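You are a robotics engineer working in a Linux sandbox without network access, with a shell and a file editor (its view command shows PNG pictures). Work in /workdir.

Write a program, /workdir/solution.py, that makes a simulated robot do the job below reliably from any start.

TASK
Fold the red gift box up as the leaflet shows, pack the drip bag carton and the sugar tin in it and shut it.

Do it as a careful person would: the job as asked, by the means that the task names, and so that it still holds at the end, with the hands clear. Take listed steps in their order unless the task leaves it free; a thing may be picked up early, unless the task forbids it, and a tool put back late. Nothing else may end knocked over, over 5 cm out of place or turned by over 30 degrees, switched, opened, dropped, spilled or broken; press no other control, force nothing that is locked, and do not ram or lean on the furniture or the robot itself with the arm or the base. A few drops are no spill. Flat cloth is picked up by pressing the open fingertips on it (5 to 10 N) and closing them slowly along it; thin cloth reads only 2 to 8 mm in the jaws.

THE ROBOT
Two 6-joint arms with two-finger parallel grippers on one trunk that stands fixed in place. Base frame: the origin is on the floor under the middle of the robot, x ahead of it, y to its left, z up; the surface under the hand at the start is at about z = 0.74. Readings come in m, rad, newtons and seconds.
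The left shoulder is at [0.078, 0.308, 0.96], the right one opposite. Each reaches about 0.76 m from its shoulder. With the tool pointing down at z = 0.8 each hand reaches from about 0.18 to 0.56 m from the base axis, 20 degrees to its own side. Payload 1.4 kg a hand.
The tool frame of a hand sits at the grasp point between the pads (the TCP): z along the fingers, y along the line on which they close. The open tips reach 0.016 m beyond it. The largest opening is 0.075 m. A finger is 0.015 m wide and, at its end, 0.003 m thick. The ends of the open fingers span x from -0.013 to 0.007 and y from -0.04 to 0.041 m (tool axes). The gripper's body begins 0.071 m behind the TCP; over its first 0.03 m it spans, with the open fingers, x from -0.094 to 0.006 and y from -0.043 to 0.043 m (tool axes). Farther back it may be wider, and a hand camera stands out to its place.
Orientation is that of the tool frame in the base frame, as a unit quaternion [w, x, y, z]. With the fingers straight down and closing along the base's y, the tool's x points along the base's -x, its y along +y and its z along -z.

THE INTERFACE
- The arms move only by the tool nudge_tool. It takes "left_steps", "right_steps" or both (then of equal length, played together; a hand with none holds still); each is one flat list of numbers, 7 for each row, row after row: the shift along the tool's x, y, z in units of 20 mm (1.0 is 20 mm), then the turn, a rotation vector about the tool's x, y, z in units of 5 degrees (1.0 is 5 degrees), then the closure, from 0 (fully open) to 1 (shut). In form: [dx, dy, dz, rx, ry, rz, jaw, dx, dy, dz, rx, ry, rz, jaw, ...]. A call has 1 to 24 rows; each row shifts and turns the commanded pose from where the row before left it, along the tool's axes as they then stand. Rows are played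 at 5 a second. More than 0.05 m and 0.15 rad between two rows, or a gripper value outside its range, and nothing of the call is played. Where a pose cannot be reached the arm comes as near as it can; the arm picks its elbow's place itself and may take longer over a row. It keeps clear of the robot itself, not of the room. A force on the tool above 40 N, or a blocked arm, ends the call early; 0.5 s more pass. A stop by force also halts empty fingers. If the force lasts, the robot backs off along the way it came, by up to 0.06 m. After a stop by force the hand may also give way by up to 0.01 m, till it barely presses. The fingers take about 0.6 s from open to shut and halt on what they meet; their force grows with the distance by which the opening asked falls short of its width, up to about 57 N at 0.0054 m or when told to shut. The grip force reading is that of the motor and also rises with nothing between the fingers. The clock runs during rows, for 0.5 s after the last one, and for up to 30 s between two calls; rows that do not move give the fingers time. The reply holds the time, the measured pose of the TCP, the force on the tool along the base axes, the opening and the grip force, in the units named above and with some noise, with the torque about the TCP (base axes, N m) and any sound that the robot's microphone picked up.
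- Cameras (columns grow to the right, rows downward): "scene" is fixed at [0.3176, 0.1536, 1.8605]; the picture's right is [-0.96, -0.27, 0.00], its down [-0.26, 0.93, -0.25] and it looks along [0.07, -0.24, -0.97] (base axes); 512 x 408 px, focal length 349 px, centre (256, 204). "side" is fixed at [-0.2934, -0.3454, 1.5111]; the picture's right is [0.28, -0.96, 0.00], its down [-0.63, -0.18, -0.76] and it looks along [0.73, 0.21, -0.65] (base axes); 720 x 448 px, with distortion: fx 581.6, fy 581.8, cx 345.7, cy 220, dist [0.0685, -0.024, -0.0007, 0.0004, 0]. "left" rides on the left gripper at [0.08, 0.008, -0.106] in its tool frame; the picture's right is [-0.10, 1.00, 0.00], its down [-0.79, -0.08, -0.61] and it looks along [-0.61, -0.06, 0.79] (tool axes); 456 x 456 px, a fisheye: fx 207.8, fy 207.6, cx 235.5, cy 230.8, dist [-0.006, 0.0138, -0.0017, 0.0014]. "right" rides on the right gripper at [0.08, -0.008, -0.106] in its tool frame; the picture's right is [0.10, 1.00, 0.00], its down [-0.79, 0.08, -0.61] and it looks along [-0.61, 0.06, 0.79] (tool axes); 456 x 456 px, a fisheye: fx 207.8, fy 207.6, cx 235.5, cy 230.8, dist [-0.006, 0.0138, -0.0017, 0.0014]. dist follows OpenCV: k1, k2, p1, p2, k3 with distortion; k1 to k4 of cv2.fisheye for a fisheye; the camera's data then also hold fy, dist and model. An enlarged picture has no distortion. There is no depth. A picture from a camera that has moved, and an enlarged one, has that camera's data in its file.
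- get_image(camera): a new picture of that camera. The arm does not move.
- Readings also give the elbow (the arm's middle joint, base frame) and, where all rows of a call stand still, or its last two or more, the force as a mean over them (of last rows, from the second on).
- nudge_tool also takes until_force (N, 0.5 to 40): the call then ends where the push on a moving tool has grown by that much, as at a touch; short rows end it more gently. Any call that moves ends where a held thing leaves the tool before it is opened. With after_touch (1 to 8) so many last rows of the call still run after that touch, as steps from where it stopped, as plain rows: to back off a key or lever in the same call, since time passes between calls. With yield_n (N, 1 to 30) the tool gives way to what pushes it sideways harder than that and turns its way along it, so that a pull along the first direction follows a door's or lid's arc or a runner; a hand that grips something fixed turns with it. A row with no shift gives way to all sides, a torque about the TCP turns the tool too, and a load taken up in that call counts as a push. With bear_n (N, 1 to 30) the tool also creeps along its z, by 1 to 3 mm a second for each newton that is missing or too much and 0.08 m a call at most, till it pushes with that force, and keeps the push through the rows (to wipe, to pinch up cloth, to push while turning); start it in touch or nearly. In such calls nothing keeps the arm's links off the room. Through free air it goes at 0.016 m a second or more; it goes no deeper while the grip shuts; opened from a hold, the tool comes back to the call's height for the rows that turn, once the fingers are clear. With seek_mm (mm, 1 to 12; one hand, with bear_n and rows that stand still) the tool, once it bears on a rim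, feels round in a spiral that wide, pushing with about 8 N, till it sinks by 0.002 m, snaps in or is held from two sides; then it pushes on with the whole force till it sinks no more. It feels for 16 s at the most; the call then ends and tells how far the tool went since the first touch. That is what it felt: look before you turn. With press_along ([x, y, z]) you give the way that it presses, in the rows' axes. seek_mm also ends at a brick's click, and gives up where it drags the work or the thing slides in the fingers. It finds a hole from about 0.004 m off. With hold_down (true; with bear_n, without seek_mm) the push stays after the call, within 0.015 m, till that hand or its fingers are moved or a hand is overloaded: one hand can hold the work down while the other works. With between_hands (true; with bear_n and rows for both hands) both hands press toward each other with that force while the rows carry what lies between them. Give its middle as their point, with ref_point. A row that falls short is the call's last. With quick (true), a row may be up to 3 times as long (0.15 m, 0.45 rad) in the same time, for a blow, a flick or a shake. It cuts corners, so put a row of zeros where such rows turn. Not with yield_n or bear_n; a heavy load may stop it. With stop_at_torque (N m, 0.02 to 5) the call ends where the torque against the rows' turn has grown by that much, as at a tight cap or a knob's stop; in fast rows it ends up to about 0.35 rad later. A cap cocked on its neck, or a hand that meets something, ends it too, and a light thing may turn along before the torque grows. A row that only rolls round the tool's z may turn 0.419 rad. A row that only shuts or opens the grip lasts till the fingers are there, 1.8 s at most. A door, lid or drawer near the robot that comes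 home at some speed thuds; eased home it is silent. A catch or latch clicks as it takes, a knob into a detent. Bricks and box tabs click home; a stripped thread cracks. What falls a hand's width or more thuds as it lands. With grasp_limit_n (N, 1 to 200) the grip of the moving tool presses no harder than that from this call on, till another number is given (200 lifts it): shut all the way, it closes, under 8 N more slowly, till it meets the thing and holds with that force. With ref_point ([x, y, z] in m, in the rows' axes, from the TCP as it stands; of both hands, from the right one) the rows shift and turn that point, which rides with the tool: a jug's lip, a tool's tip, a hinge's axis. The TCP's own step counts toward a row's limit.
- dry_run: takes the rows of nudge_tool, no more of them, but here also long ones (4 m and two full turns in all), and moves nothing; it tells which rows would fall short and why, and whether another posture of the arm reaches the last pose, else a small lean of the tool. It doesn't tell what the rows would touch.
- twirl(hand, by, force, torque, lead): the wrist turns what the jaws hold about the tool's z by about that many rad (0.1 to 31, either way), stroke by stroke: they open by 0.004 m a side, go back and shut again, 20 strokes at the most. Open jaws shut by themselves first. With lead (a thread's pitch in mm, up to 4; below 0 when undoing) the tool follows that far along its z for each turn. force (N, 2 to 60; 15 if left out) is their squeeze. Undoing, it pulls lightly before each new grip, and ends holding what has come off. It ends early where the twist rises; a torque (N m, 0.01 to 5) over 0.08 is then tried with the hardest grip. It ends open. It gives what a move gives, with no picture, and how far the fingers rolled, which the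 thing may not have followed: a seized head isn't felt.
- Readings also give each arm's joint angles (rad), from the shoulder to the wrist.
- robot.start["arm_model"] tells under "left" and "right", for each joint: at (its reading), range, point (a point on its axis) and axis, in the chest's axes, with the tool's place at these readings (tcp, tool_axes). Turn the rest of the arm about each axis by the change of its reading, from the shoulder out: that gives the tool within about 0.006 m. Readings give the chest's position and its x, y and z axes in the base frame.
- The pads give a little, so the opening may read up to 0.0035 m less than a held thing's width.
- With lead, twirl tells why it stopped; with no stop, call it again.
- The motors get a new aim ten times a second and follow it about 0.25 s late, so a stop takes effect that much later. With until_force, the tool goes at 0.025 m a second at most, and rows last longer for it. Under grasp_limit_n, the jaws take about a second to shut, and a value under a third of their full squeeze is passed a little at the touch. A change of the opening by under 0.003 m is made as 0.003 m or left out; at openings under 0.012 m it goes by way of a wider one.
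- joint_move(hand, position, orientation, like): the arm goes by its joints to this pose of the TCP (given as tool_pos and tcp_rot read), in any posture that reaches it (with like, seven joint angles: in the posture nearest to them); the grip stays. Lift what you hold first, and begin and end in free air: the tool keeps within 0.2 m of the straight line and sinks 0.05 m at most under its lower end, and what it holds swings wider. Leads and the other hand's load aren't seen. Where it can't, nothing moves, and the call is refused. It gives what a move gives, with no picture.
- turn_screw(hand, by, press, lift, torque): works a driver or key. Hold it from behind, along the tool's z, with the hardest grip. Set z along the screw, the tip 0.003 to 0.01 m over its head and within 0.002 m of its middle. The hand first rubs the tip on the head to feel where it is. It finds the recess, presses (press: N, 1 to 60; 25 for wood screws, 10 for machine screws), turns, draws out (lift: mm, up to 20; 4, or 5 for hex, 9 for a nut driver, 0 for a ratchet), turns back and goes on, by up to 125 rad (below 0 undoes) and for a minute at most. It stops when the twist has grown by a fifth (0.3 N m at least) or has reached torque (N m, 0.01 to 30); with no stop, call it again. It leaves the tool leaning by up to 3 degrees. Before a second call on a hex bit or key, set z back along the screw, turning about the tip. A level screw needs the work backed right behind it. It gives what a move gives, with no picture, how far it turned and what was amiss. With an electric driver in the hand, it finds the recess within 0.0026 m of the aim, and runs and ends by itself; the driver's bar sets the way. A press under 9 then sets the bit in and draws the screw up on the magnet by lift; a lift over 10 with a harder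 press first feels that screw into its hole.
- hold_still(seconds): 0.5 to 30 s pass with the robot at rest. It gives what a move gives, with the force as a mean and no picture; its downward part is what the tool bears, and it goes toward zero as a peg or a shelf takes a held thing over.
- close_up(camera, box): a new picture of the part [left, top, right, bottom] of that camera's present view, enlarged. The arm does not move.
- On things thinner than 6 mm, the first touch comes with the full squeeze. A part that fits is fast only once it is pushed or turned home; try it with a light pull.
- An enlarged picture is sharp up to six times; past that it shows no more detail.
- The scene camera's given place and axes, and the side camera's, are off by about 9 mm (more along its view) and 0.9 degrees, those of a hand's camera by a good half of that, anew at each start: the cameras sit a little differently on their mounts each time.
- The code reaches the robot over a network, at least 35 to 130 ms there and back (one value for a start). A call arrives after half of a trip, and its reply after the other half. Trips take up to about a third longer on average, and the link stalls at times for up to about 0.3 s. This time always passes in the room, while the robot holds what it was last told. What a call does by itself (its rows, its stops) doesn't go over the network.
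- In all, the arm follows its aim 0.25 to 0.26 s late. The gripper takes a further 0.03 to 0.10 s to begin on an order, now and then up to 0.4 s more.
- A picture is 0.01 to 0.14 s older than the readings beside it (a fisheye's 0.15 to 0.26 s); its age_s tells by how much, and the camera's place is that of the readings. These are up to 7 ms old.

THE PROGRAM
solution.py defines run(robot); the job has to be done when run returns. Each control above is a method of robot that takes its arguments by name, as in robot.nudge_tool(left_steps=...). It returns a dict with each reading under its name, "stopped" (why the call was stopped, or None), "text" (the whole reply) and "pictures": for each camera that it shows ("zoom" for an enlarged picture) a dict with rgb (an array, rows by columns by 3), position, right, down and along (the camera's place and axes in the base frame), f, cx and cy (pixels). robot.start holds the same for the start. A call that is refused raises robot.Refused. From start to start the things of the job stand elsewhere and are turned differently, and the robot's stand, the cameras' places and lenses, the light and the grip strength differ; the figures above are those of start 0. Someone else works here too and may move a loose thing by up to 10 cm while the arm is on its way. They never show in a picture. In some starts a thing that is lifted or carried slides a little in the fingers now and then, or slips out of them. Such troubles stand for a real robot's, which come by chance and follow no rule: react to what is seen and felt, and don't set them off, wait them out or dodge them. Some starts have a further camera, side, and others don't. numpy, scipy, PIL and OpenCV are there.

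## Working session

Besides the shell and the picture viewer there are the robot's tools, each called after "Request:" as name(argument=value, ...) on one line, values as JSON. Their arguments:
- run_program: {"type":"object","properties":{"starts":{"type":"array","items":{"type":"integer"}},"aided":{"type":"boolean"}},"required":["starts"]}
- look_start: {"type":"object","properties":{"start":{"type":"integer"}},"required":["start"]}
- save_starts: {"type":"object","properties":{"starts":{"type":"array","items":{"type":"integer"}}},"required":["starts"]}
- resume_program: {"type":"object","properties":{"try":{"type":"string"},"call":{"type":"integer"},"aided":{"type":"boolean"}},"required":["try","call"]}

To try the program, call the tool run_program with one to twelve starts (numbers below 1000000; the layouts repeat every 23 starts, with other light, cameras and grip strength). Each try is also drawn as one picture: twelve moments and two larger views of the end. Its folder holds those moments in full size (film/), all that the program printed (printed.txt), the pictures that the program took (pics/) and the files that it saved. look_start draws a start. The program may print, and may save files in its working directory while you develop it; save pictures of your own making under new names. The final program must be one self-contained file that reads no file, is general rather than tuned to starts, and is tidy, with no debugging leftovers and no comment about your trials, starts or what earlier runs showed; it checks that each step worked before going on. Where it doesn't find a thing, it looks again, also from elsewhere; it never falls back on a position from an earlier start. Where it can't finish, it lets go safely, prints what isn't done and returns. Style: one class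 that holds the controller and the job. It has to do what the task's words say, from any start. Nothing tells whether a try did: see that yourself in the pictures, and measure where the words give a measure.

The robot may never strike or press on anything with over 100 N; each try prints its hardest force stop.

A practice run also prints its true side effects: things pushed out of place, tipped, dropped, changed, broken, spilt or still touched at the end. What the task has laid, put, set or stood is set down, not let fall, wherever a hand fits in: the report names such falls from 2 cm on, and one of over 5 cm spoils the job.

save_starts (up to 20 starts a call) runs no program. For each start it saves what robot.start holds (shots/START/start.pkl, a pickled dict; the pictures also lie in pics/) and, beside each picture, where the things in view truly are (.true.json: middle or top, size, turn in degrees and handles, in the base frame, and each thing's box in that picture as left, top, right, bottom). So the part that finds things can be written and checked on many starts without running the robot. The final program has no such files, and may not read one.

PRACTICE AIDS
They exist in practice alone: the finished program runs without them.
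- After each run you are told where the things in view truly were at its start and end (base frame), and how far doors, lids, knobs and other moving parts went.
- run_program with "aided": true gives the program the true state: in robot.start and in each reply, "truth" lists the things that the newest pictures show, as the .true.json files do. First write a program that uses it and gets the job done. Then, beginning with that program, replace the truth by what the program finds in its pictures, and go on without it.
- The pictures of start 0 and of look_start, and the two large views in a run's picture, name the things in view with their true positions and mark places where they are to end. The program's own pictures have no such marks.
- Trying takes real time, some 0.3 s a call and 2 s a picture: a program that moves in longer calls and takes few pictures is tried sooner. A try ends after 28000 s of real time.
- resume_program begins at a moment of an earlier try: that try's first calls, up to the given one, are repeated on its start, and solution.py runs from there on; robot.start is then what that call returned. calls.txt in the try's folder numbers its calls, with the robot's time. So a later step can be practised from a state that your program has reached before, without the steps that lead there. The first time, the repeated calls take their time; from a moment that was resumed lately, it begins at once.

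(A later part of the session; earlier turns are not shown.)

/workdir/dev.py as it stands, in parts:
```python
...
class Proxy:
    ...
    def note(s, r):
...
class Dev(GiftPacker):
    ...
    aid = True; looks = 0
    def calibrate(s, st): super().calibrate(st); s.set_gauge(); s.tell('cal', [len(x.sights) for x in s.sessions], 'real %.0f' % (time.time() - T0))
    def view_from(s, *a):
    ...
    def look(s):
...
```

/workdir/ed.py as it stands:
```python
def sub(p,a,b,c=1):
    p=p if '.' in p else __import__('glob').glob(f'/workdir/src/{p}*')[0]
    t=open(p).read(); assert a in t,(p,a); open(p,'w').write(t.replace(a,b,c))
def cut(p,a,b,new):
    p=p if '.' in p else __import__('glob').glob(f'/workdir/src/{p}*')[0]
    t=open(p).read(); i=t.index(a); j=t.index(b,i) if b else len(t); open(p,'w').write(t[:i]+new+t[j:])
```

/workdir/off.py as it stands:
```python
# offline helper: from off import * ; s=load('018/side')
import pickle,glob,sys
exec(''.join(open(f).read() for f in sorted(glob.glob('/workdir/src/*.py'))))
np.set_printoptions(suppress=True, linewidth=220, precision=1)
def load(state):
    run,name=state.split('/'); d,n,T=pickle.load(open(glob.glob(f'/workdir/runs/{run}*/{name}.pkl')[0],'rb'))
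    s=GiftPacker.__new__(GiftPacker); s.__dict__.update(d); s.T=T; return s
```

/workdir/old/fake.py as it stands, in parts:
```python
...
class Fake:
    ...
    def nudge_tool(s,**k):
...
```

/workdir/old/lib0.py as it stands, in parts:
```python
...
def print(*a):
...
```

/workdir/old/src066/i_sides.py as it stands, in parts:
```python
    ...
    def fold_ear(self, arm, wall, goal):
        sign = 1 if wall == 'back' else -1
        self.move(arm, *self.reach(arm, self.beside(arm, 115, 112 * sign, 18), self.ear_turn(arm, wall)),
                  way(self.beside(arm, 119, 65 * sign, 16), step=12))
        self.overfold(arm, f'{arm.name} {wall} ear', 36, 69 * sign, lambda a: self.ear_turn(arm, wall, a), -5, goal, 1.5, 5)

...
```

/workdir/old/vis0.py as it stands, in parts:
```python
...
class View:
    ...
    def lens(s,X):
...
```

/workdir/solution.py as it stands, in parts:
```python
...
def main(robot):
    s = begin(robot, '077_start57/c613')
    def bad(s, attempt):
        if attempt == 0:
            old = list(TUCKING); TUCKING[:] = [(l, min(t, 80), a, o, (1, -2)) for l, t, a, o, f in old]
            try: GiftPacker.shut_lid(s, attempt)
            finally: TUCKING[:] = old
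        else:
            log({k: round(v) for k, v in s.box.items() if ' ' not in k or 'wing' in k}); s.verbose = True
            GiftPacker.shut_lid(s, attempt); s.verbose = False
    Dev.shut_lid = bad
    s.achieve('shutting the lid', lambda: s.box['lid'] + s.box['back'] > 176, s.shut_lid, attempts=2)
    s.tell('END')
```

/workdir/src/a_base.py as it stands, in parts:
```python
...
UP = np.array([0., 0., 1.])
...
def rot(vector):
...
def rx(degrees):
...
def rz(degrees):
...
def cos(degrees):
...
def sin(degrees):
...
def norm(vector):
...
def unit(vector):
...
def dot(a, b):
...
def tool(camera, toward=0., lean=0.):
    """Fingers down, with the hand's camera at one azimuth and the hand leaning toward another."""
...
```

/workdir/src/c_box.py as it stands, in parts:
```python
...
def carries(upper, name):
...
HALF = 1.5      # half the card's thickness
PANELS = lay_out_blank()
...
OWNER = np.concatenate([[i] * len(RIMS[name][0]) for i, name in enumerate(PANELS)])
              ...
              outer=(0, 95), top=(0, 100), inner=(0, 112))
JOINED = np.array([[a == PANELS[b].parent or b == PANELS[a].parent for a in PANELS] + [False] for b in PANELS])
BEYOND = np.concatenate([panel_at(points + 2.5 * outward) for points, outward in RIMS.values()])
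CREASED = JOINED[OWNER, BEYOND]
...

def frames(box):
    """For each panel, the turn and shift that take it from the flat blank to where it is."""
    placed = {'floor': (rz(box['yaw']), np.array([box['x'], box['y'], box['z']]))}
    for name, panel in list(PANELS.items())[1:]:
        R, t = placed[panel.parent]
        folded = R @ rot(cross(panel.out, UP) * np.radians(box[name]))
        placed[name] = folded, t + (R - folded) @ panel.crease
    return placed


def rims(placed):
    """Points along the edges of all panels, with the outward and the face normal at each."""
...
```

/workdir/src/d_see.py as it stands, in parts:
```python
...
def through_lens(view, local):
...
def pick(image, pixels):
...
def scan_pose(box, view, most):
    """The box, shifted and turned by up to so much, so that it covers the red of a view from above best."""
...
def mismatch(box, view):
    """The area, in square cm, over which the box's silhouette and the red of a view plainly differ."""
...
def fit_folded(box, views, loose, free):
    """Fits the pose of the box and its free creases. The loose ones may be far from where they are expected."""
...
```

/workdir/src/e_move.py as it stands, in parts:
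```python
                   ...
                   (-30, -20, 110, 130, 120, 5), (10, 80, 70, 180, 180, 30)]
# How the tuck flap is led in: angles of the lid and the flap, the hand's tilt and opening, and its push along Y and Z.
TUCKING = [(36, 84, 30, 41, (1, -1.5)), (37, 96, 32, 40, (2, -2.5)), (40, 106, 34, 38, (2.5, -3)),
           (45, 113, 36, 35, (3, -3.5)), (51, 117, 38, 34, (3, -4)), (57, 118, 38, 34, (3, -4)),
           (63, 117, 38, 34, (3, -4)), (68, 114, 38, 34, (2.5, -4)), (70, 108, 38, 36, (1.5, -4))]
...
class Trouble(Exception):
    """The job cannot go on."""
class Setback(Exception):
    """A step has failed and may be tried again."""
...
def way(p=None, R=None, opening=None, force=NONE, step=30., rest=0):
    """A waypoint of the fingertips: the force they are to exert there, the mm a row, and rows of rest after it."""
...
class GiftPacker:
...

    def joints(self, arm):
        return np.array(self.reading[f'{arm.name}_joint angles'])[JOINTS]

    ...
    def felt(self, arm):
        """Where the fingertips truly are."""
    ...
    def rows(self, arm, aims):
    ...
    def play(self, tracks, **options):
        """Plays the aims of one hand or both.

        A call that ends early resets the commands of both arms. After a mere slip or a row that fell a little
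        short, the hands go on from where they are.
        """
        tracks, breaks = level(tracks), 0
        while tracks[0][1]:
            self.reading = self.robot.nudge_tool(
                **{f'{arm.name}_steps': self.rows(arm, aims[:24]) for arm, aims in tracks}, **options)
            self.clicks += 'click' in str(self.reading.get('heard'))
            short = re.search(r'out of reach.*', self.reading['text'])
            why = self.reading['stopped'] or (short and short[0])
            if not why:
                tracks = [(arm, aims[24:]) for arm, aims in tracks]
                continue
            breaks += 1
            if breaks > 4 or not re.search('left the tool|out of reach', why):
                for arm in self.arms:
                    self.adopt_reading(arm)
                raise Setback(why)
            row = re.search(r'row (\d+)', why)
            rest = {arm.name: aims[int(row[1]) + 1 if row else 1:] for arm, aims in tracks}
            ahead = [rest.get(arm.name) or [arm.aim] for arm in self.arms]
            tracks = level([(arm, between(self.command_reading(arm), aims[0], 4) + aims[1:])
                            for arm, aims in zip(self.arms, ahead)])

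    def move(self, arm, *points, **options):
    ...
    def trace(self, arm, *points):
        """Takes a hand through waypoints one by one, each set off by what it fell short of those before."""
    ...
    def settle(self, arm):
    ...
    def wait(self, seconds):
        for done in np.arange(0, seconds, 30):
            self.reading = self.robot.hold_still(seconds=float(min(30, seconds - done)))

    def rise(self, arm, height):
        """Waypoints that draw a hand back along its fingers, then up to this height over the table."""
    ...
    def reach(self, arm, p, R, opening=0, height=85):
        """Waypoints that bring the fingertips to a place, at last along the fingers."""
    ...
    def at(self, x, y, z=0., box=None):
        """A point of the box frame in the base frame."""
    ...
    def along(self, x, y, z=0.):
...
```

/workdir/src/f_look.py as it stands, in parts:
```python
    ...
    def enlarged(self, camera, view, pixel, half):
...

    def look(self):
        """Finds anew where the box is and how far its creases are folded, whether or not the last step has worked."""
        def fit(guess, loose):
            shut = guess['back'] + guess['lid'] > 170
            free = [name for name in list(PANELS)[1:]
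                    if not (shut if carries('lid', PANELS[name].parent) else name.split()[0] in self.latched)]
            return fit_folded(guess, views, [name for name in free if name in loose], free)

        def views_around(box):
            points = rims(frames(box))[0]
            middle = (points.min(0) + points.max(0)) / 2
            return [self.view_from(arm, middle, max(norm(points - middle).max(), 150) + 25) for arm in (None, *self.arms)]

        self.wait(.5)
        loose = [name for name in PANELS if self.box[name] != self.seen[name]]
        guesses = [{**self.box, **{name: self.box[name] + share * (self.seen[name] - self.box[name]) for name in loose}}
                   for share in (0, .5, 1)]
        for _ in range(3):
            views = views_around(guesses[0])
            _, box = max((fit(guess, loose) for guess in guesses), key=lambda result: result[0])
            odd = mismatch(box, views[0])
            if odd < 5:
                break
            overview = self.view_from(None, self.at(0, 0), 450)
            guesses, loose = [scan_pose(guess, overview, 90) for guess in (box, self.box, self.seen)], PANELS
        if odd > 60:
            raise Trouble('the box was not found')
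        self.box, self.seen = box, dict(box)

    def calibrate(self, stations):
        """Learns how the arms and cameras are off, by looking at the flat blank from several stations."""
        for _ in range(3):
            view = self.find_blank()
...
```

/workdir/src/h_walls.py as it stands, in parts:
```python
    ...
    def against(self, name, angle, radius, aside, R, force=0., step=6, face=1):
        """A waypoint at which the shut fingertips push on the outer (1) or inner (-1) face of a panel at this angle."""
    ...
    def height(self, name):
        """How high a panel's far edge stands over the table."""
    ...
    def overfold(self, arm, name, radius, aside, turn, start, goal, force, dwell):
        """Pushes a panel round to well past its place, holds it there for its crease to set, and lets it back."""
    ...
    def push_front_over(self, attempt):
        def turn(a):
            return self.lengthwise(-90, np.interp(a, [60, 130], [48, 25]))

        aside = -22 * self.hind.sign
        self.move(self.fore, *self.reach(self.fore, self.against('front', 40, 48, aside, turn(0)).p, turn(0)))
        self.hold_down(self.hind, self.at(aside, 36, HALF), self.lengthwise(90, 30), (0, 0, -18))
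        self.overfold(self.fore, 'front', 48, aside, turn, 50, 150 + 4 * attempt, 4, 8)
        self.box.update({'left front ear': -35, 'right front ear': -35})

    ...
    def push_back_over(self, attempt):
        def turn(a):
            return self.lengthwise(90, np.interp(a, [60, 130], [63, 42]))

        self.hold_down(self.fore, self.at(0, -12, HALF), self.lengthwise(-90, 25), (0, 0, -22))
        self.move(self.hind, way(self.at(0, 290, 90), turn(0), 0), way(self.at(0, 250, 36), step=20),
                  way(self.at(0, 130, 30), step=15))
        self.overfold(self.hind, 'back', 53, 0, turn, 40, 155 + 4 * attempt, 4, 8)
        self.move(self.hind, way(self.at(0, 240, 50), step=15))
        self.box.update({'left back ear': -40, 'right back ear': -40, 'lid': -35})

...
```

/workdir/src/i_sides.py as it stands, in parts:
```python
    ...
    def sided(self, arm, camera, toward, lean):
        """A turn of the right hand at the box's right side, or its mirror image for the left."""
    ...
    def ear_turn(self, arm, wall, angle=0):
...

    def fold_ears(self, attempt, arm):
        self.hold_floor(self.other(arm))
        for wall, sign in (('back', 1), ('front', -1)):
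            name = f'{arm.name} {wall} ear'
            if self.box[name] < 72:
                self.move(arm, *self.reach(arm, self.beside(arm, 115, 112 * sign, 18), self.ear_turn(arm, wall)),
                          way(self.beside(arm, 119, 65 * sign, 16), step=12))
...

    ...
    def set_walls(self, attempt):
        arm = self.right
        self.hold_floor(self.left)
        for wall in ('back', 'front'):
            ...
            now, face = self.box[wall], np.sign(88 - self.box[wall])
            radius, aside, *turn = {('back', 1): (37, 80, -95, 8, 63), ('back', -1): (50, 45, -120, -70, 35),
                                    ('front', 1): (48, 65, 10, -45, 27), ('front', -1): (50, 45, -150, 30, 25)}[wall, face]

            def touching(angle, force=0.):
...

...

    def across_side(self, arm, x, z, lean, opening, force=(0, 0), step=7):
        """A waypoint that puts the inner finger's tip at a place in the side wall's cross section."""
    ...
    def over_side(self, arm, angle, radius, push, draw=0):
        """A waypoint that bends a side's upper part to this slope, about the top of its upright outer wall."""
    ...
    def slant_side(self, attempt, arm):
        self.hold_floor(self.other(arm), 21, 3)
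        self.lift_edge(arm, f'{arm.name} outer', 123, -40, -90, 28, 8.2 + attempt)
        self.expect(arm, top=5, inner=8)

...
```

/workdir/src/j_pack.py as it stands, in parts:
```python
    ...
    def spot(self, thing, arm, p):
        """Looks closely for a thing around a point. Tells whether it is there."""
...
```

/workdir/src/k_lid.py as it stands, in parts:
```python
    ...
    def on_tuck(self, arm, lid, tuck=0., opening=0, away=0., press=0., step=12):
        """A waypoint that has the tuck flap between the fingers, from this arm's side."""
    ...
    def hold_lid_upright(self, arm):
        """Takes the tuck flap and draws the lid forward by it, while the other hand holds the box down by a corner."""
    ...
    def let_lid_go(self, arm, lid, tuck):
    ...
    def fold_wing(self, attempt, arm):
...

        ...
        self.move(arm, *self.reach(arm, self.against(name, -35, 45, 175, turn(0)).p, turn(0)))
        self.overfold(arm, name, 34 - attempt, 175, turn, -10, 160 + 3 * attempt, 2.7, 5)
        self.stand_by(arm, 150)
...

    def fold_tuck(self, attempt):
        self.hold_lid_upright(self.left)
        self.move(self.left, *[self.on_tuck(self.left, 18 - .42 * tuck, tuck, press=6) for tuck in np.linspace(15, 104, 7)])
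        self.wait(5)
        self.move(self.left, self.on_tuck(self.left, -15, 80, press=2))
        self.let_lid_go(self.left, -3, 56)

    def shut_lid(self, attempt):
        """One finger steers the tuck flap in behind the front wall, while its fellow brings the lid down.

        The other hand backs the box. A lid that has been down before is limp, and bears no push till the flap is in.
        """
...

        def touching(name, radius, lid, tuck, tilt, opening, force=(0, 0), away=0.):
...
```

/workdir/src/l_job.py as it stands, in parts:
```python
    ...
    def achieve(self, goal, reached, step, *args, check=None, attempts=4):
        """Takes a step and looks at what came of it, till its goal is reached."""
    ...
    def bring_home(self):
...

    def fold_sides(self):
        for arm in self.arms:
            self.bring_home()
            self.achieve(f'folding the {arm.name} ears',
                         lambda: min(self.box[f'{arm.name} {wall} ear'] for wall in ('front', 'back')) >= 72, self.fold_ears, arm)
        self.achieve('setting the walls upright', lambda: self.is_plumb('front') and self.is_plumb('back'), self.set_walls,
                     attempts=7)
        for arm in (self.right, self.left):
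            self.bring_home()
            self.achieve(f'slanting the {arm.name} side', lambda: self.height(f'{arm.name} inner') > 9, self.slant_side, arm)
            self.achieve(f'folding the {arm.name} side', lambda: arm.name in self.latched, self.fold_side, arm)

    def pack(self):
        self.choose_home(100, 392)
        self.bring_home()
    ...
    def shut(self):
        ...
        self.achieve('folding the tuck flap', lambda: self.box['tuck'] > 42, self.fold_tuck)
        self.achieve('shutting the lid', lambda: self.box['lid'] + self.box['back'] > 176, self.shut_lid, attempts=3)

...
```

```bash
cd /workdir && ls runs/080_start57/*.pkl && cat vs.py && cat > tl.py <<'E'
import sys,glob,pickle
exec(''.join(open(f).read() for f in sorted(glob.glob('src/[a-d]_*.py'))))
f=sorted(glob.glob('runs/080_start57/look*.pkl'))[-1]
views,guess,truth,goal,seen=pickle.load(open(f,'rb'))
raw=[cv2.imdecode(v.image,1) for v in views]
for v,r in zip(views,raw): v.image=cv2.GaussianBlur(r.astype(np.float32),(0,0),.7)
loose=[n for n in PANELS if guess[n]!=seen[n]]
def fit(g,loose):
    shut=g['back']+g['lid']>170
    free=[n for n in list(PANELS)[1:] if not (shut if carries('lid',PANELS[n].parent) else n.split()[0] in ('left','right'))]
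    return fit_folded(g,views,[n for n in free if n in loose],free)
gs=[{**guess,**{n:guess[n]+s*(seen[n]-guess[n]) for n in loose}} for s in (0,.5,1)]
ims=[]
for g,l in [(g,loose) for g in gs]+[(truth,[])]:
    s,b=fit(g,l); print(round(s),{k:round(b[k]) for k in ('x','y','yaw','front','back','lid','tuck')},round(mismatch(b,views[0]),1))
cv2.imwrite('m0.png',np.hstack([cv2.resize(r,(456,456))[...,::-1] for r in raw]))
E
python tl.py
```

```text
runs/080_start57/c613.pkl
runs/080_start57/c645.pkl
runs/080_start57/look21.pkl
runs/080_start57/look22.pkl
from off import *
import copy
def loadlook(f):
    views,guess,truth,goal=pickle.load(open(f,'rb'))[:4]
    for v in views: v.raw=cv2.imdecode(v.image,1); v.image=cv2.GaussianBlur(v.raw.astype(np.float32),(0,0),.7)
    return views,guess,truth,goal
def sheet(rows,h=300,name='m0.png'):
    rows=[np.hstack([cv2.resize(i,(i.shape[1]*h//i.shape[0],h),interpolation=cv2.INTER_AREA) for i in r]) for r in rows]
    w=max(r.shape[1] for r in rows); cv2.imwrite(name,np.vstack([np.pad(r,((0,0),(0,w-r.shape[1]),(0,0))) for r in rows])[...,::-1])
1014 {'x': 388, 'y': -4, 'yaw': -82, 'front': 90, 'back': 92, 'lid': 83, 'tuck': 90} 0.0
1042 {'x': 385, 'y': -5, 'yaw': -83, 'front': 90, 'back': 92, 'lid': 91, 'tuck': 85} 0.0
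1039 {'x': 385, 'y': -5, 'yaw': -83, 'front': 90, 'back': 92, 'lid': 91, 'tuck': 85} 0.0
1128 {'x': 388, 'y': -5, 'yaw': -82, 'front': 90, 'back': 91, 'lid': 64, 'tuck': 107} 0.0
```

View /workdir/m0.png

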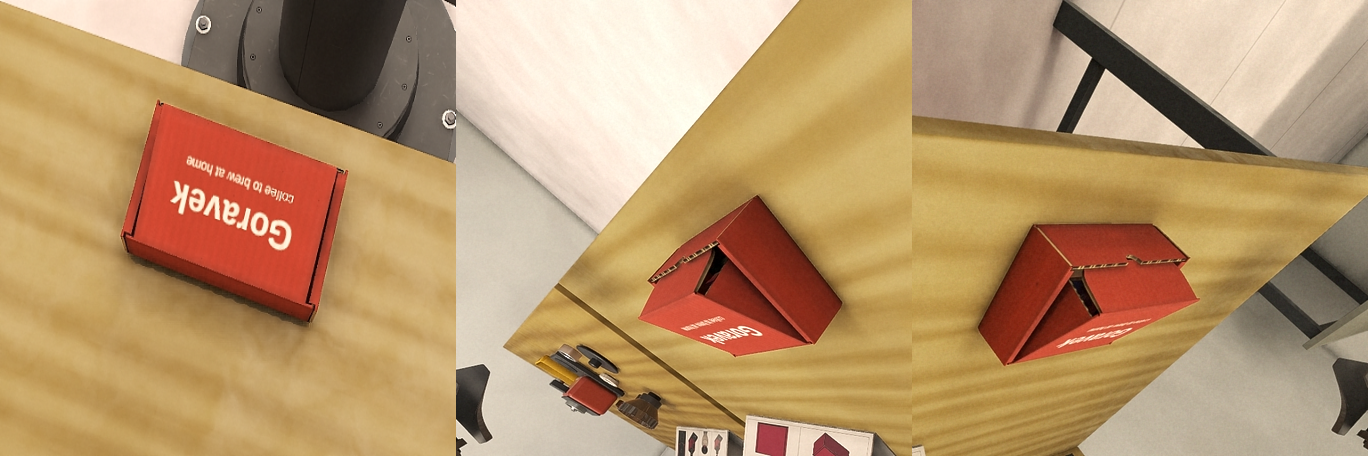

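```bash
cd /workdir && python - <<'E'
from ed import *
cut('k_', "    def shut_lid(self, attempt):", None, '''    def on_lid(self, name, radius, lid, tuck, tilt, opening, force=(0, 0), away=0.):
        """A waypoint that has the right hand's lower finger on the tuck flap, or its upper finger on the lid."""
        R = rz(self.box['yaw']) @ rx(tilt) @ tool(0, 0, 20)
        panel, t = frames({**self.box, 'back': 91, 'lid': lid, 'tuck': tuck})[name]
        across = R[:, 1] * np.sign(R[2, 1]) * (opening if name == 'tuck' else -opening) / 2
        p = panel @ (PANELS[name].crease + [0, radius, -HALF - away]) + t
        return way(p + across, R, opening, self.along(0, *force), 6)

    def astride(self, lid, *rest):
        """A waypoint with one finger on the tuck flap and the other level with the lid."""
        normal, hinge = self.along(0, -cos(lid + 1), -sin(lid + 1)), self.on_lid('lid', 0, lid, *rest).p
        near, far = [(self.on_lid('tuck', radius, lid, *rest).p - hinge) @ normal for radius in (0, 1)]
        return self.on_lid('tuck', min(36, near / (near - far)), lid, *rest)

    def back_box(self, force):
        behind = self.against('back', 90, 48, 0, self.sided(self.left, -70, 12, 48))
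        self.move(self.left, *self.reach(self.left, behind.p + self.along(0, 12), behind.R, height=150), behind)
        self.settle(self.left)
        self.move(self.left, way(force=self.along(0, -force)))

    def lead_tuck_in(self, start, tuck):
        """One finger steers the tuck flap in behind the front wall, while its fellow brings the lid down.

        A lid that has been down before is limp: it bears no push from above till the flap is in.
        """
        limp, first = start > 30, np.array([start, tuck, np.interp(start, [0, 35, 50], [12, 27, 30])])
        above = self.on_lid('tuck', 36, *first, 42, away=20)
        lowering = np.linspace(first + [0, 8, 0], np.maximum(first - [3, 0, 0], [35, 72, 27]), 6)[1:]
        self.move(self.right, *self.reach(self.right, above.p, above.R, 42, 150), self.on_lid('tuck', 36, *first, 42),
                  *[self.on_lid('tuck', 36, *angles, 42, (0, 0 if limp else -1)) for angles in lowering])
        self.back_box(2.8 if limp else 1)
        self.trace(self.right, *[
            self.astride(max(lid, start - 6), *rest, (ahead, 0 if limp and lid < start + 6 else down))
            for lid, *rest, (ahead, down) in TUCKING])

    def shut_lid(self, attempt):
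        left, right = self.arms
        lid, tuck = self.box['lid'] + self.box['back'] - 91, self.box['tuck']
        if lid > 58 and tuck > 90:
            self.back_box(0)
            above = self.on_lid('lid', 78, lid, tuck, 30, 44, away=15)
            self.move(right, *self.reach(right, above.p, above.R, 44, 150))
        else:
            self.lead_tuck_in(lid, tuck)
        for lid, tilt, force in ((70, 30, 2), (74, 18, 2), (80, 10, 2), (86, 6, 3)):
            self.move(right, self.on_lid('lid', 78, lid, 90, tilt, 44, (0, -force)))
        self.move(left, way(step=4), way(left.p + self.along(0, 15), step=6))
        self.box.update(lid=90, tuck=90)
        if self.felt(right)[2] > right.p[2] + 12:
            raise Setback('the lid does not go down')
        self.move(right, self.on_lid('lid', 78, 89, 90, 5, 44, (0, -12)))
        self.wait(8)
        self.move(right, *self.rise(right, 140))
''')
cut('f_', '''    def look(self):''', "    def calibrate", '''    def look(self):
        """Finds anew where the box is and how far its creases are folded, whether or not the last step has worked."""
        def fit(guess, loose):
            free = [name for name, panel in list(PANELS.items())[1:]
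                    if not (is_shut(guess) if carries('lid', panel.parent) else name.split()[0] in self.latched)]
            return fit_folded(guess, views, [name for name in free if name in loose], free)

        def views_around(box):
            points = rims(frames(box))[0]
            middle = (points.min(0) + points.max(0)) / 2
            radius = max(norm(points - middle).max(), 150) + 25
            return [self.view_from(arm, middle, radius) for arm in (None, *self.arms)]

        self.wait(.5)
        loose = [name for name in PANELS if self.box[name] != self.seen[name]]
        guesses = [{**self.box, **{name: self.box[name] + share * (self.seen[name] - self.box[name]) for name in loose}}
                   for share in (0, .5, 1)]
        if is_shut(self.box):
            guesses.append({**self.box, **AJAR})
        for _ in range(3):
            views = views_around(guesses[0])
            _, box = max((fit(guess, loose) for guess in guesses), key=lambda result: result[0])
            odd = mismatch(box, views[0])
            if odd < 5:
                break
            overview = self.view_from(None, self.at(0, 0), 450)
            guesses, loose = [scan_pose(guess, overview, 90) for guess in (box, self.box, self.seen)], PANELS
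        if odd > 60:
            raise Trouble('the box was not found')
        self.box, self.seen = box, dict(box)

''')
sub('c_', "def frames(box):", '''def is_shut(box):
    return box['back'] + box['lid'] > 176


def frames(box):''')
sub('c_', "JOINED = ", "AJAR = dict(lid=66, tuck=106)       # a lid that has sprung up again with its flap inside\nJOINED = ")
sub('l_', "lambda: self.box['lid'] + self.box['back'] > 176", "lambda: is_shut(self.box)")
E
sed -i 's/attempts=2/attempts=3/' main2.tmp; ./mk - < main2.tmp
```

```text
(no output)
```

Request:
resume_program(try="077_start57", call=613, aided=true)

```text
start 57: the program ran to its end; ended at 1740 s after 64 calls; force stops 0; side effects: none; picture: runs/081_start57/film.png
truly, at the start (base frame, m): red gift box middle [0.494, 0.01, 0.74], turned 45.0 degrees; drip bag carton middle [0.363, 0.36, 0.748], turned 77.0 degrees; red gift box inside top [0.491, 0.013, 0.742], turned 45.0 degrees; sugar tin middle [0.417, -0.281, 0.748], turned -50.0 degrees; red gift box left inner wall middle [0.36, -0.122, 0.74], turned to 0.0 degrees (shut 90.0, open 0.0); red gift box tuck flap middle [0.323, 0.183, 0.74], turned to -0.0 degrees (shut 90.0, open 0.0); red gift box left back ear middle [0.356, -0.011, 0.74], turned to 0.0 degrees (shut 90.0, open 0.0); red gift box left wall top middle [0.383, -0.099, 0.74], turned to 0.0 degrees (shut 90.0, open 0.0); red gift box lid middle [0.378, 0.128, 0.74], turned to -0.0 degrees (shut 90.0, open 0.0); red gift box left lid wing middle [0.304, 0.055, 0.74], turned to 0.0 degrees (shut 90.0, open 0.0); red gift box left outer wall middle [0.407, -0.076, 0.74], turned to -0.0 degrees (shut 90.0, open 0.0); red gift box back wall middle [0.435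, 0.07, 0.74], turned to -0.0 degrees (shut 90.0, open 0.0); red gift box right lid wing middle [0.451, 0.201, 0.74], turned to 0.0 degrees (shut 90.0, open 0.0); red gift box left front ear middle [0.471, -0.128, 0.74], turned to -0.0 degrees (shut 90.0, open 0.0); red gift box right back ear middle [0.517, 0.149, 0.74], turned to 0.0 degrees (shut 90.0, open 0.0); red gift box front wall middle [0.553, -0.049, 0.74], turned to 0.0 degrees (shut 90.0, open 0.0)
truly, at the end (base frame, m): red gift box middle [0.403, -0.005, 0.74], turned -81.0 degrees; drip bag carton middle [0.401, -0.006, 0.751], turned -81.0 degrees; sugar tin middle [0.404, -0.007, 0.769], turned 99.0 degrees; red gift box right wall top middle [0.417, -0.094, 0.799], turned to 93.5 degrees (shut 90.0, open 0.0); red gift box left wall top middle [0.389, 0.084, 0.799], turned to 93.6 degrees (shut 90.0, open 0.0); red gift box right outer wall middle [0.418, -0.097, 0.77], turned to 89.5 degrees (shut 90.0, open 0.0); red gift box left outer wall middle [0.389, 0.087, 0.77], turned to 89.5 degrees (shut 90.0, open 0.0); red gift box right inner wall middle [0.417, -0.09, 0.77], turned to 85.8 degrees (shut 90.0, open 0.0); red gift box right lid wing middle [0.416, -0.084, 0.775], turned to 96.3 degrees (shut 90.0, open 0.0); red gift box left inner wall middle [0.39, 0.08, 0.77], turned to 85.7 degrees (shut 90.0, open 0.0); red gift box left lid wing middle [0.392, 0.075, 0.775], turned to 93.3 degrees (shut 90.0, open 0.0); red gift box lid middle [0.404, -0.005, 0.797], turned to 91.5 degrees (shut 90.0, open 0.0); red gift box front wall middle [0.35, -0.013, 0.769], turned to 89.4 degrees (shut 90.0, open 0.0); red gift box tuck flap middle [0.353, -0.013, 0.768], turned to 88.0 degrees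 (shut 90.0, open 0.0)
truly, parts that move: red gift box left inner wall turns from 90 (shut) to 0 (open) degrees: 0 at the start, 0 to 85.7 on the way, 85.7 at the end; red gift box tuck flap turns from 90 (shut) to 0 (open) degrees: -0 at the start, -0 to 122.7 on the way, 88 at the end; red gift box left back ear turns from 90 (shut) to 0 (open) degrees: 0 at the start, 0 to 89.5 on the way, 89.5 at the end; red gift box left wall top turns from 90 (shut) to 0 (open) degrees: 0 at the start, 0 to 93.7 on the way, 93.6 at the end; red gift box lid turns from 90 (shut) to 0 (open) degrees: -0 at the start, -0.3 to 91.5 on the way, 91.5 at the end; red gift box left lid wing turns from 90 (shut) to 0 (open) degrees: 0 at the start, 0 to 93.4 on the way, 93.3 at the end; red gift box left outer wall turns from 90 (shut) to 0 (open) degrees: -0 at the start, -0 to 89.6 on the way, 89.5 at the end; red gift box back wall turns from 90 (shut) to 0 (open) degrees: -0 at the start, -0 to 91.3 on the way, 91 at the end
```

```bash
cd /workdir && ./S 081 57 'bad 1'
```

```text
>> bad 1|{'floor': 0, 'front': 91, 'back': 93, 'lid': 52, 'tuck': 50, 'left wing': 94, 'right wing': 94, 'z': 744, 'x': 402, 'y': -1, 'yaw': -85}|[648] r [ 0 -42 115] e[ 0 -2 0] F[0 1 0] o41 dbox [-1 3 0 0 0] lid=56 tuck=59|[649] l [ 0 62 48] e[ 0 3 -3] F[0 0 0] o0|[650] l [ 0 62 48] e[ 0 3 -3] F[0 0 0] o0|[651] l [ 0 60 50] e[ 1 4 -4] F[-1 -1 1] o0|[652] l [ 0 58 51] e[ 1 5 -3] F[-1 -1 1] o0 dbox [-1 2 0 0 0]|[653] l [ 0 58 51] e[ 0 -3 -2] F[-1 -3 0] o0 dbox [-1 -5 0 1 0] tuck=64|[654] r [ 0 -36 115] e[-1 -6 -2] F[ 0 3 -1] o41 tuck=73|[655] r [ 1 -27 111] e[-1 -9 -2] F[ 0 5 -2] o41 tuck=91|[656] r [ 1 -19 108] e[ 1 -11 -7] F[ 0 5 -1] o39 dbox [ 0 -2 0 2 0] back=90 lid=60 tuck=102|[657] r [ -1 -14 111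] e[ 3 -9 -5] F[-1 6 -1] o36 dbox [ 0 -1 3 2 3] tuck=111|[658] r [ -2 -15 105] e[ 4 -8 -4] F[-1 6 -2] o33 lid=62 tuck=120|[659] r [ -3 -18 95] e[ 3 -7 -5] F[-1 5 -1] o33 dbox [-2 2 0 1 0] lid=66 tuck=123|[660] r [ -3 -21 88] e[ 7 -15 -18] F[ 1 3 -1] o33 dbox [0 1 0 3 0] lid=76 tuck=103|[661] r [ -6 -19 89] e[ 9 -17 -20] F[ 0 4 -2] o33|[662] r [ -8 -21 87] e[ 12 -16 -21] F[ 0 2 -1] o36 dbox [0 0 0 3 0] back=91 lid=78 tuck=99|[663] r [ 0 -39 75] e[ 6 -8 -8] F[0 0 0] o45 dbox [ 1 -11 0 4 0] front=90|[664] r [ 0 -43 74] e[ 4 -6 -6] F[ 0 0 -1] o45|[665] r [ 0 -46 69] e[ 4 -3 -2] F[ 0 0 -2] o45 lid=82 tuck=97|[666] r [ 0 -47 62] e[ 4 -3 -3] F[ 0 0 -2] o45 lid=88 tuck=91|[667] l [ 0 73 51] e[-4 3 -1] F[1 0 0] o0|[668] r [ 0 -47 59] e[ 4 -2 -2] F[ -1 0 -11] o44 lid=92 tuck=88|~|[670] r [ 28 -54 140] e[0 0 1] F[0 0 0] o45| LOOK tuck=106/88|[677] END dbox [0 0 0 0 0]|
```

```bash
cd /workdir && ./mk && awk 'length>120 {print FILENAME": "FNR": "$0}' src/*.py; python - <<'E'
import re,collections
t=open('solution.py').read()
c=collections.Counter(re.findall(r'[A-Za-z_]\w*',t))
names=set(re.findall(r'def (\w+)',t))|set(re.findall(r'^([A-Z_]+)\b.*=',t,re.M))|set(re.findall(r'self\.(\w+)',t))
print([n for n in names if c[n]<2])
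E
python -m pyflakes solution.py 2>&1 | head; python -m pycodestyle --max-line-length=120 solution.py 2>&1 | head -3
```

```text
src/d_see.py: 31:     return local[..., :2] * (angle * np.polyval(view.fisheye, angle ** 2) / radius)[..., None] * view.focus + view.centre
src/d_see.py: 92:     index = np.nonzero((~CREASED | (facing[OWNER] < facing[BEYOND])) & (abs(dot(unit(view.p - points), faces)) > .06))[0]
src/d_see.py: 110:     inner, outer = [pick(view.image, pixels[:, None] + normals[:, None] * (steps + off)[:, None]) for off in (-1.3, 1.3)]
src/e_move.py: 27:     return [(start[0] + share * shift, start[1] @ rot(share * turn), end[2]) for share in np.arange(1, count + 1) / count]
src/f_look.py: 22:             view = self.enlarged(camera, lens, through_lens(lens, (p - place) @ turn), radius * lens.focus[0] / norm(p - place))
src/f_look.py: 88:             if norm(self.at(0, 200) - self.at(0, 200, box=before)) + norm(self.at(0, 0) - self.at(0, 0, box=before)) < 6:
src/h_walls.py: 51:         self.move(arm, *[touching(a, force * share) for a, share in zip(np.linspace(start, goal - 25, 9), np.linspace(.2, 1, 9))])
src/i_sides.py: 34:                 self.overfold(arm, name, 36, 69 * sign, lambda a: self.ear_turn(arm, wall, a), -5, 150 + 5 * attempt, 1.5, 5)
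src/i_sides.py: 48:                                     ('front', 1): (48, 65, 10, -45, 27), ('front', -1): (50, 45, -150, 30, 25)}[wall, face]
src/i_sides.py: 96:         self.move(arm, *[self.over_side(arm, angle, radius, 4, 2) for angle, radius in ((225, 32), (235, 36), (245, 36))])
src/i_sides.py: 116:         """Pushes a curled side upright with the outer finger, and presses its ridge flat with the inner finger's pad."""
src/i_sides.py: 125:         """Squeezes a side's tabs over their slots, draws them in with a light grip and presses them home by the ridge."""
src/i_sides.py: 130:             self.move(arm, *[self.across_side(arm, min(96 - opening, 90), 11, 0, opening, step=4) for opening in (22, 14, 0)],
src/j_pack.py: 47:         turns, margins = options[np.argmax([min(15, *margins) - abs(lean) / 5 for (_, margins), lean in zip(options, leans)])]
src/j_pack.py: 68:             if not self.spot(thing, arm, p + 13 * UP) or (abs((self.places[thing.name][0] - p)[:2] @ first[:2, :2]) > [15, 8]).any():
src/j_pack.py: 108:         room, distance = 4 * cv2.distanceTransform(free.astype(np.uint8), cv2.DIST_L2, 5), norm((grid - arm.points[0])[..., :2])
src/k_lid.py: 9:         turn = rz(self.box['yaw']) @ rx(slope - 90) @ rz(arm.sign * max(0, 108 - slope) * .45) @ tool(camera, camera, 63)
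src/k_lid.py: 10:         return way(R @ [-45 * arm.sign, 238, 0] + t - away * turn[:, 2], turn, opening, -press * placed['lid'][0][:, 1], step)
src/k_lid.py: 18:         self.move(arm, *[self.on_tuck(arm, angle, tuck, opening) for angle, opening in np.linspace((lid, 65), (18, 20), 6)])
src/k_lid.py: 24:         self.move(arm, self.on_tuck(arm, lid, tuck, press=2), way(opening=30, rest=4), self.on_tuck(arm, lid, tuck, 30, 130))
src/k_lid.py: 41:         self.move(self.left, *[self.on_tuck(self.left, 18 - .42 * tuck, tuck, press=6) for tuck in np.linspace(15, 104, 7)])
src/l_job.py: 46:         self.sideways = dict(self.home, x=max(self.home['x'], 420), y=-50 * self.hind.sign, yaw=90 - 90 * self.hind.sign)
src/l_job.py: 77:                          lambda: min(self.box[f'{arm.name} {wall} ear'] for wall in ('front', 'back')) >= 72, self.fold_ears, arm)
src/l_job.py: 78:         self.achieve('setting the walls upright', lambda: self.is_plumb('front') and self.is_plumb('back'), self.set_walls,
src/l_job.py: 82:             self.achieve(f'slanting the {arm.name} side', lambda: self.height(f'{arm.name} inner') > 9, self.slant_side, arm)
['__init__']
python3.13: No module named pyflakes
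python3.13: No module named pycodestyle
```

```bash
cd /workdir && cp -r src old/src_081 && python - <<'E'
from ed import *
sub('d_', "    return local[..., :2] * (angle * np.polyval(view.fisheye, angle ** 2) / radius)[..., None] * view.focus + view.centre",
 "    scale = angle * np.polyval(view.fisheye, angle ** 2) / radius\n    return local[..., :2] * scale[..., None] * view.focus + view.centre")
sub('d_', "    index = np.nonzero((~CREASED | (facing[OWNER] < facing[BEYOND])) & (abs(dot(unit(view.p - points), faces)) > .06))[0]",
 "    ends = ~CREASED | (facing[OWNER] < facing[BEYOND])\n    index = np.nonzero(ends & (abs(dot(unit(view.p - points), faces)) > .06))[0]")
sub('d_', "    inner, outer = [pick(view.image, pixels[:, None] + normals[:, None] * (steps + off)[:, None]) for off in (-1.3, 1.3)]",
 "    inner, outer = [pick(view.image, pixels[:, None] + normals[:, None] * (steps + off)[:, None])\n                    for off in (-1.3, 1.3)]")
sub('e_', "    return [(start[0] + share * shift, start[1] @ rot(share * turn), end[2]) for share in np.arange(1, count + 1) / count]",
 "    return [(start[0] + share * shift, start[1] @ rot(share * turn), end[2])\n            for share in np.arange(1, count + 1) / count]")
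sub('f_', "            view = self.enlarged(camera, lens, through_lens(lens, (p - place) @ turn), radius * lens.focus[0] / norm(p - place))",
 "            pixel = through_lens(lens, (p - place) @ turn)\n            view = self.enlarged(camera, lens, pixel, radius * lens.focus[0] / norm(p - place))")
sub('f_', "if norm(self.at(0, 200) - self.at(0, 200, box=before)) + norm(self.at(0, 0) - self.at(0, 0, box=before)) < 6:",
 "if sum(norm(self.at(0, y) - self.at(0, y, box=before)) for y in (0, 200)) < 6:")
sub('h_', "        self.move(arm, *[touching(a, force * share) for a, share in zip(np.linspace(start, goal - 25, 9), np.linspace(.2, 1, 9))])",
 "        self.move(arm, *[touching(*point) for point in np.linspace((start, force / 5), (goal - 25, force), 9)])")
sub('i_', "                self.overfold(arm, name, 36, 69 * sign, lambda a: self.ear_turn(arm, wall, a), -5, 150 + 5 * attempt, 1.5, 5)",
 "                self.overfold(arm, name, 36, 69 * sign, lambda a: self.ear_turn(arm, wall, a),\n                              start=-5, goal=150 + 5 * attempt, force=1.5, dwell=5)")
sub('i_', '''            radius, aside, *turn = {('back', 1): (37, 80, -95, 8, 63), ('back', -1): (50, 45, -120, -70, 35),
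                                    ('front', 1): (48, 65, 10, -45, 27), ('front', -1): (50, 45, -150, 30, 25)}[wall, face]
''', "            radius, aside, *turn = NUDGES[wall, face]\n")
sub('e_', "# How the tuck flap", '''# How a wall is nudged in (1) or out (-1): how far from its crease and its middle, and the hand's turn.
NUDGES = {('back', 1): (37, 80, -95, 8, 63), ('back', -1): (50, 45, -120, -70, 35),
          ('front', 1): (48, 65, 10, -45, 27), ('front', -1): (50, 45, -150, 30, 25)}
# How the tuck flap''')
sub('i_', "        self.move(arm, *[self.over_side(arm, angle, radius, 4, 2) for angle, radius in ((225, 32), (235, 36), (245, 36))])",
 "        self.move(arm, *[self.over_side(arm, *point, 4, 2) for point in ((225, 32), (235, 36), (245, 36))])")
sub('i_', "Pushes a curled side upright with the outer finger, and presses its ridge flat with the inner finger's pad.", "Pushes a curled side upright with one finger, and presses its ridge flat with the other's pad.")
sub('i_', "Squeezes a side's tabs over their slots, draws them in with a light grip and presses them home by the ridge.", "Squeezes a side's tabs over their slots, draws them in with a light grip and presses them home.")
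sub('i_', '''            self.move(arm, *[self.across_side(arm, min(96 - opening, 90), 11, 0, opening, step=4) for opening in (22, 14, 0)],
                      way(rest=5))''', '''            self.move(arm, *[self.across_side(arm, x, 11, 0, gap, step=4) for x, gap in ((74, 22), (82, 14), (90, 0))],
                      way(rest=5))''')
sub('j_', "        turns, margins = options[np.argmax([min(15, *margins) - abs(lean) / 5 for (_, margins), lean in zip(options, leans)])]",
 "        scores = [min(15, *margins) - abs(lean) / 5 for (_, margins), lean in zip(options, leans)]\n        turns, margins = options[np.argmax(scores)]")
sub('j_', "            if not self.spot(thing, arm, p + 13 * UP) or (abs((self.places[thing.name][0] - p)[:2] @ first[:2, :2]) > [15, 8]).any():",
 "            there = self.spot(thing, arm, p + 13 * UP)\n            if not there or (abs((self.places[thing.name][0] - p)[:2] @ first[:2, :2]) > [15, 8]).any():")
sub('j_', "        room, distance = 4 * cv2.distanceTransform(free.astype(np.uint8), cv2.DIST_L2, 5), norm((grid - arm.points[0])[..., :2])",
 "        room = 4 * cv2.distanceTransform(free.astype(np.uint8), cv2.DIST_L2, 5)\n        distance = norm((grid - arm.points[0])[..., :2])")
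sub('k_', '''        turn = rz(self.box['yaw']) @ rx(slope - 90) @ rz(arm.sign * max(0, 108 - slope) * .45) @ tool(camera, camera, 63)
        return way(R @ [-45 * arm.sign, 238, 0] + t - away * turn[:, 2], turn, opening, -press * placed['lid'][0][:, 1], step)''',
'''        twist = rz(arm.sign * max(0, 108 - slope) * .45)
        turn = rz(self.box['yaw']) @ rx(slope - 90) @ twist @ tool(camera, camera, 63)
        p = R @ [-45 * arm.sign, 238, 0] + t - away * turn[:, 2]
        return way(p, turn, opening, -press * placed['lid'][0][:, 1], step)''')
sub('k_', "[self.on_tuck(arm, angle, tuck, opening) for angle, opening in np", "[self.on_tuck(arm, angle, tuck, gap) for angle, gap in np")
sub('k_', "way(opening=30, rest=4), self.on_tuck(arm, lid, tuck, 30, 130))", "way(opening=30, rest=4),\n                  self.on_tuck(arm, lid, tuck, 30, 130))")
cut('k_', "    def fold_tuck", "    def on_lid", '''    def fold_tuck(self, attempt):
        """Bends the tuck flap little past square, as its spring is what will hold the lid shut."""
        arm = self.left
        self.hold_lid_upright(arm)
        self.move(arm, *[self.on_tuck(arm, 18 - .42 * tuck, tuck, press=6) for tuck in np.linspace(15, 104, 7)])
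        self.wait(5)
        self.move(arm, self.on_tuck(arm, -15, 80, press=2))
        self.let_lid_go(arm, -3, 56)

''')
sub('l_', "        self.sideways = dict(self.home, x=max(self.home['x'], 420), y=-50 * self.hind.sign, yaw=90 - 90 * self.hind.sign)",
 "        side = self.hind.sign\n        self.sideways = dict(self.home, x=max(self.home['x'], 420), y=-50 * side, yaw=90 - 90 * side)")
cut('l_', "    def fold_sides", "    def pack", '''    def fold_sides(self):
        walls = ('front', 'back')
        for arm in self.arms:
            self.bring_home()
            self.achieve(f'folding the {arm.name} ears', lambda: all(self.ear_is_in(arm, wall) for wall in walls),
                         self.fold_ears, arm)
        self.achieve('setting the walls upright', lambda: all(map(self.is_plumb, walls)), self.set_walls, attempts=7)
        for arm in (self.right, self.left):
            self.bring_home()
            self.achieve(f'slanting the {arm.name} side', lambda: self.height(f'{arm.name} inner') > 9,
                         self.slant_side, arm, attempts=6)
            self.achieve(f'folding the {arm.name} side', lambda: arm.name in self.latched, self.fold_side, arm)

''')
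sub('i_', '''            name = f'{arm.name} {wall} ear'
            if self.box[name] < 72:
''', '''            if not self.ear_is_in(arm, wall):
''')
sub('i_', "self.overfold(arm, name, 36, 69", "self.overfold(arm, f'{arm.name} {wall} ear', 36, 69")
sub('i_', "    def fold_ears(", '''    def ear_is_in(self, arm, wall):
        return self.box[f'{arm.name} {wall} ear'] >= 72

    def fold_ears(''')
sub('i_', "8.2 + attempt)", "8.2 + min(attempt, 3))")
sub('h_', "turn, 50, 150 + 4 * attempt, 4, 8)", "turn, start=50, goal=150 + 4 * attempt, force=4, dwell=8)")
sub('h_', "turn, 40, 155 + 4 * attempt, 4, 8)", "turn, start=40, goal=155 + 4 * attempt, force=4, dwell=8)")
sub('k_', "turn, -10, 160 + 3 * attempt, 2.7, 5)", "turn, start=-10, goal=160 + 3 * attempt, force=2.7, dwell=5)")
sub('e_', '''            self.reading = self.robot.nudge_tool(
                **{f'{arm.name}_steps': self.rows(arm, aims[:24]) for arm, aims in tracks}, **options)
            self.clicks += 'click' in str(self.reading.get('heard'))
''', '''            steps = {f'{arm.name}_steps': self.rows(arm, aims[:24]) for arm, aims in tracks}
            self.note(self.robot.nudge_tool(**steps, **options))
''')
sub('e_', '''        for done in np.arange(0, seconds, 30):
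            self.reading = self.robot.hold_still(seconds=float(min(30, seconds - done)))
''', '''        self.note(self.robot.hold_still(seconds=float(seconds)))
''')
sub('e_', "    def joints(self, arm):", '''    def note(self, reading):
        self.reading = reading
        self.clicks += 'click' in str(reading.get('heard'))

    def joints(self, arm):''')
E
./mk && awk 'length>120 {print FILENAME": "FNR": "$0}' src/*.py; cat t.py | head -30; python t.py 2>&1 | tail -22 | cut -c1-170
```

```text
from chk import *
import sys
for hx,sg in ((400,1),(425,-1)):
    s=fake('018/side'); print('====',hx,sg)
    s.hind,s.fore=s.arms[::sg]; s.home=dict(x=hx,y=0,yaw=-90); s.box.update(x=max(hx,420),y=-50*sg,yaw=90-90*sg)
    def do(f,*a,watch=[]):
        s.watch=watch; f(0,*a); s.park(*sorted(s.arms,key=lambda a:norm(a.force))); s.tell(f.__name__)
    do(s.slant_lid); do(s.raise_front); do(s.push_front_over); do(s.draw_back_up); do(s.push_back_over); do(s.turn_box)
    for a in s.arms: do(s.fold_ears,a,watch=LID)
    for w in (78,94): s.box.update(front=w,back=w); do(s.set_walls,watch=LID+['right front ear','right back ear'])
    for a in s.arms[::-1]: do(s.slant_side,a,watch=LID); do(s.fold_side,a,watch=LID)
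    for a in s.arms: do(s.fold_wing,a)
    do(s.fold_tuck); do(s.shut_lid)
==== 400 1
raise_front | r table 7 f1-1[-20, -75, 34]
push_back_over | l hands 21 f0-1/f0+1[0, 7, 24]
turn_box | l plate 16 cam[-65, -55, 83]
set_walls | r hits right wing -1 f0+1[128, 76, 86]
set_walls | r hits lid -15 f0+1[45, 48, 50]
==== 425 -1
raise_front | l table 7 f1+1[20, -75, 34]
push_back_over | r hands 21 f0+1/f0-1[0, 7, 24]
turn_box | r plate 21 cam[65, -55, 83]
set_walls | r hits right wing 0 f0+1[126, 67, 88]
set_walls | r hits lid -15 f0+1[45, 48, 50]
fold_wing | r IK -2 [110, 129, 206] q[0.1, 1.1, 0.4, 1.4, 0.6, -0.5]
shut_lid | l IK -28 [-58, 86, 126] q[0.2, 1.3, 0.4, 1.5, 0.6, -0.3]
```

```bash
cd /workdir && ./mk - < main.tmp && tail -3 solution.py
```

```text
        f.__name__ = n; setattr(Dev, n, f)
def main(robot):
    s=begin(robot); s.work(); s.tell('END t=%.0f real %.0f'%(s.reading['t'],time.time()-T0))
```

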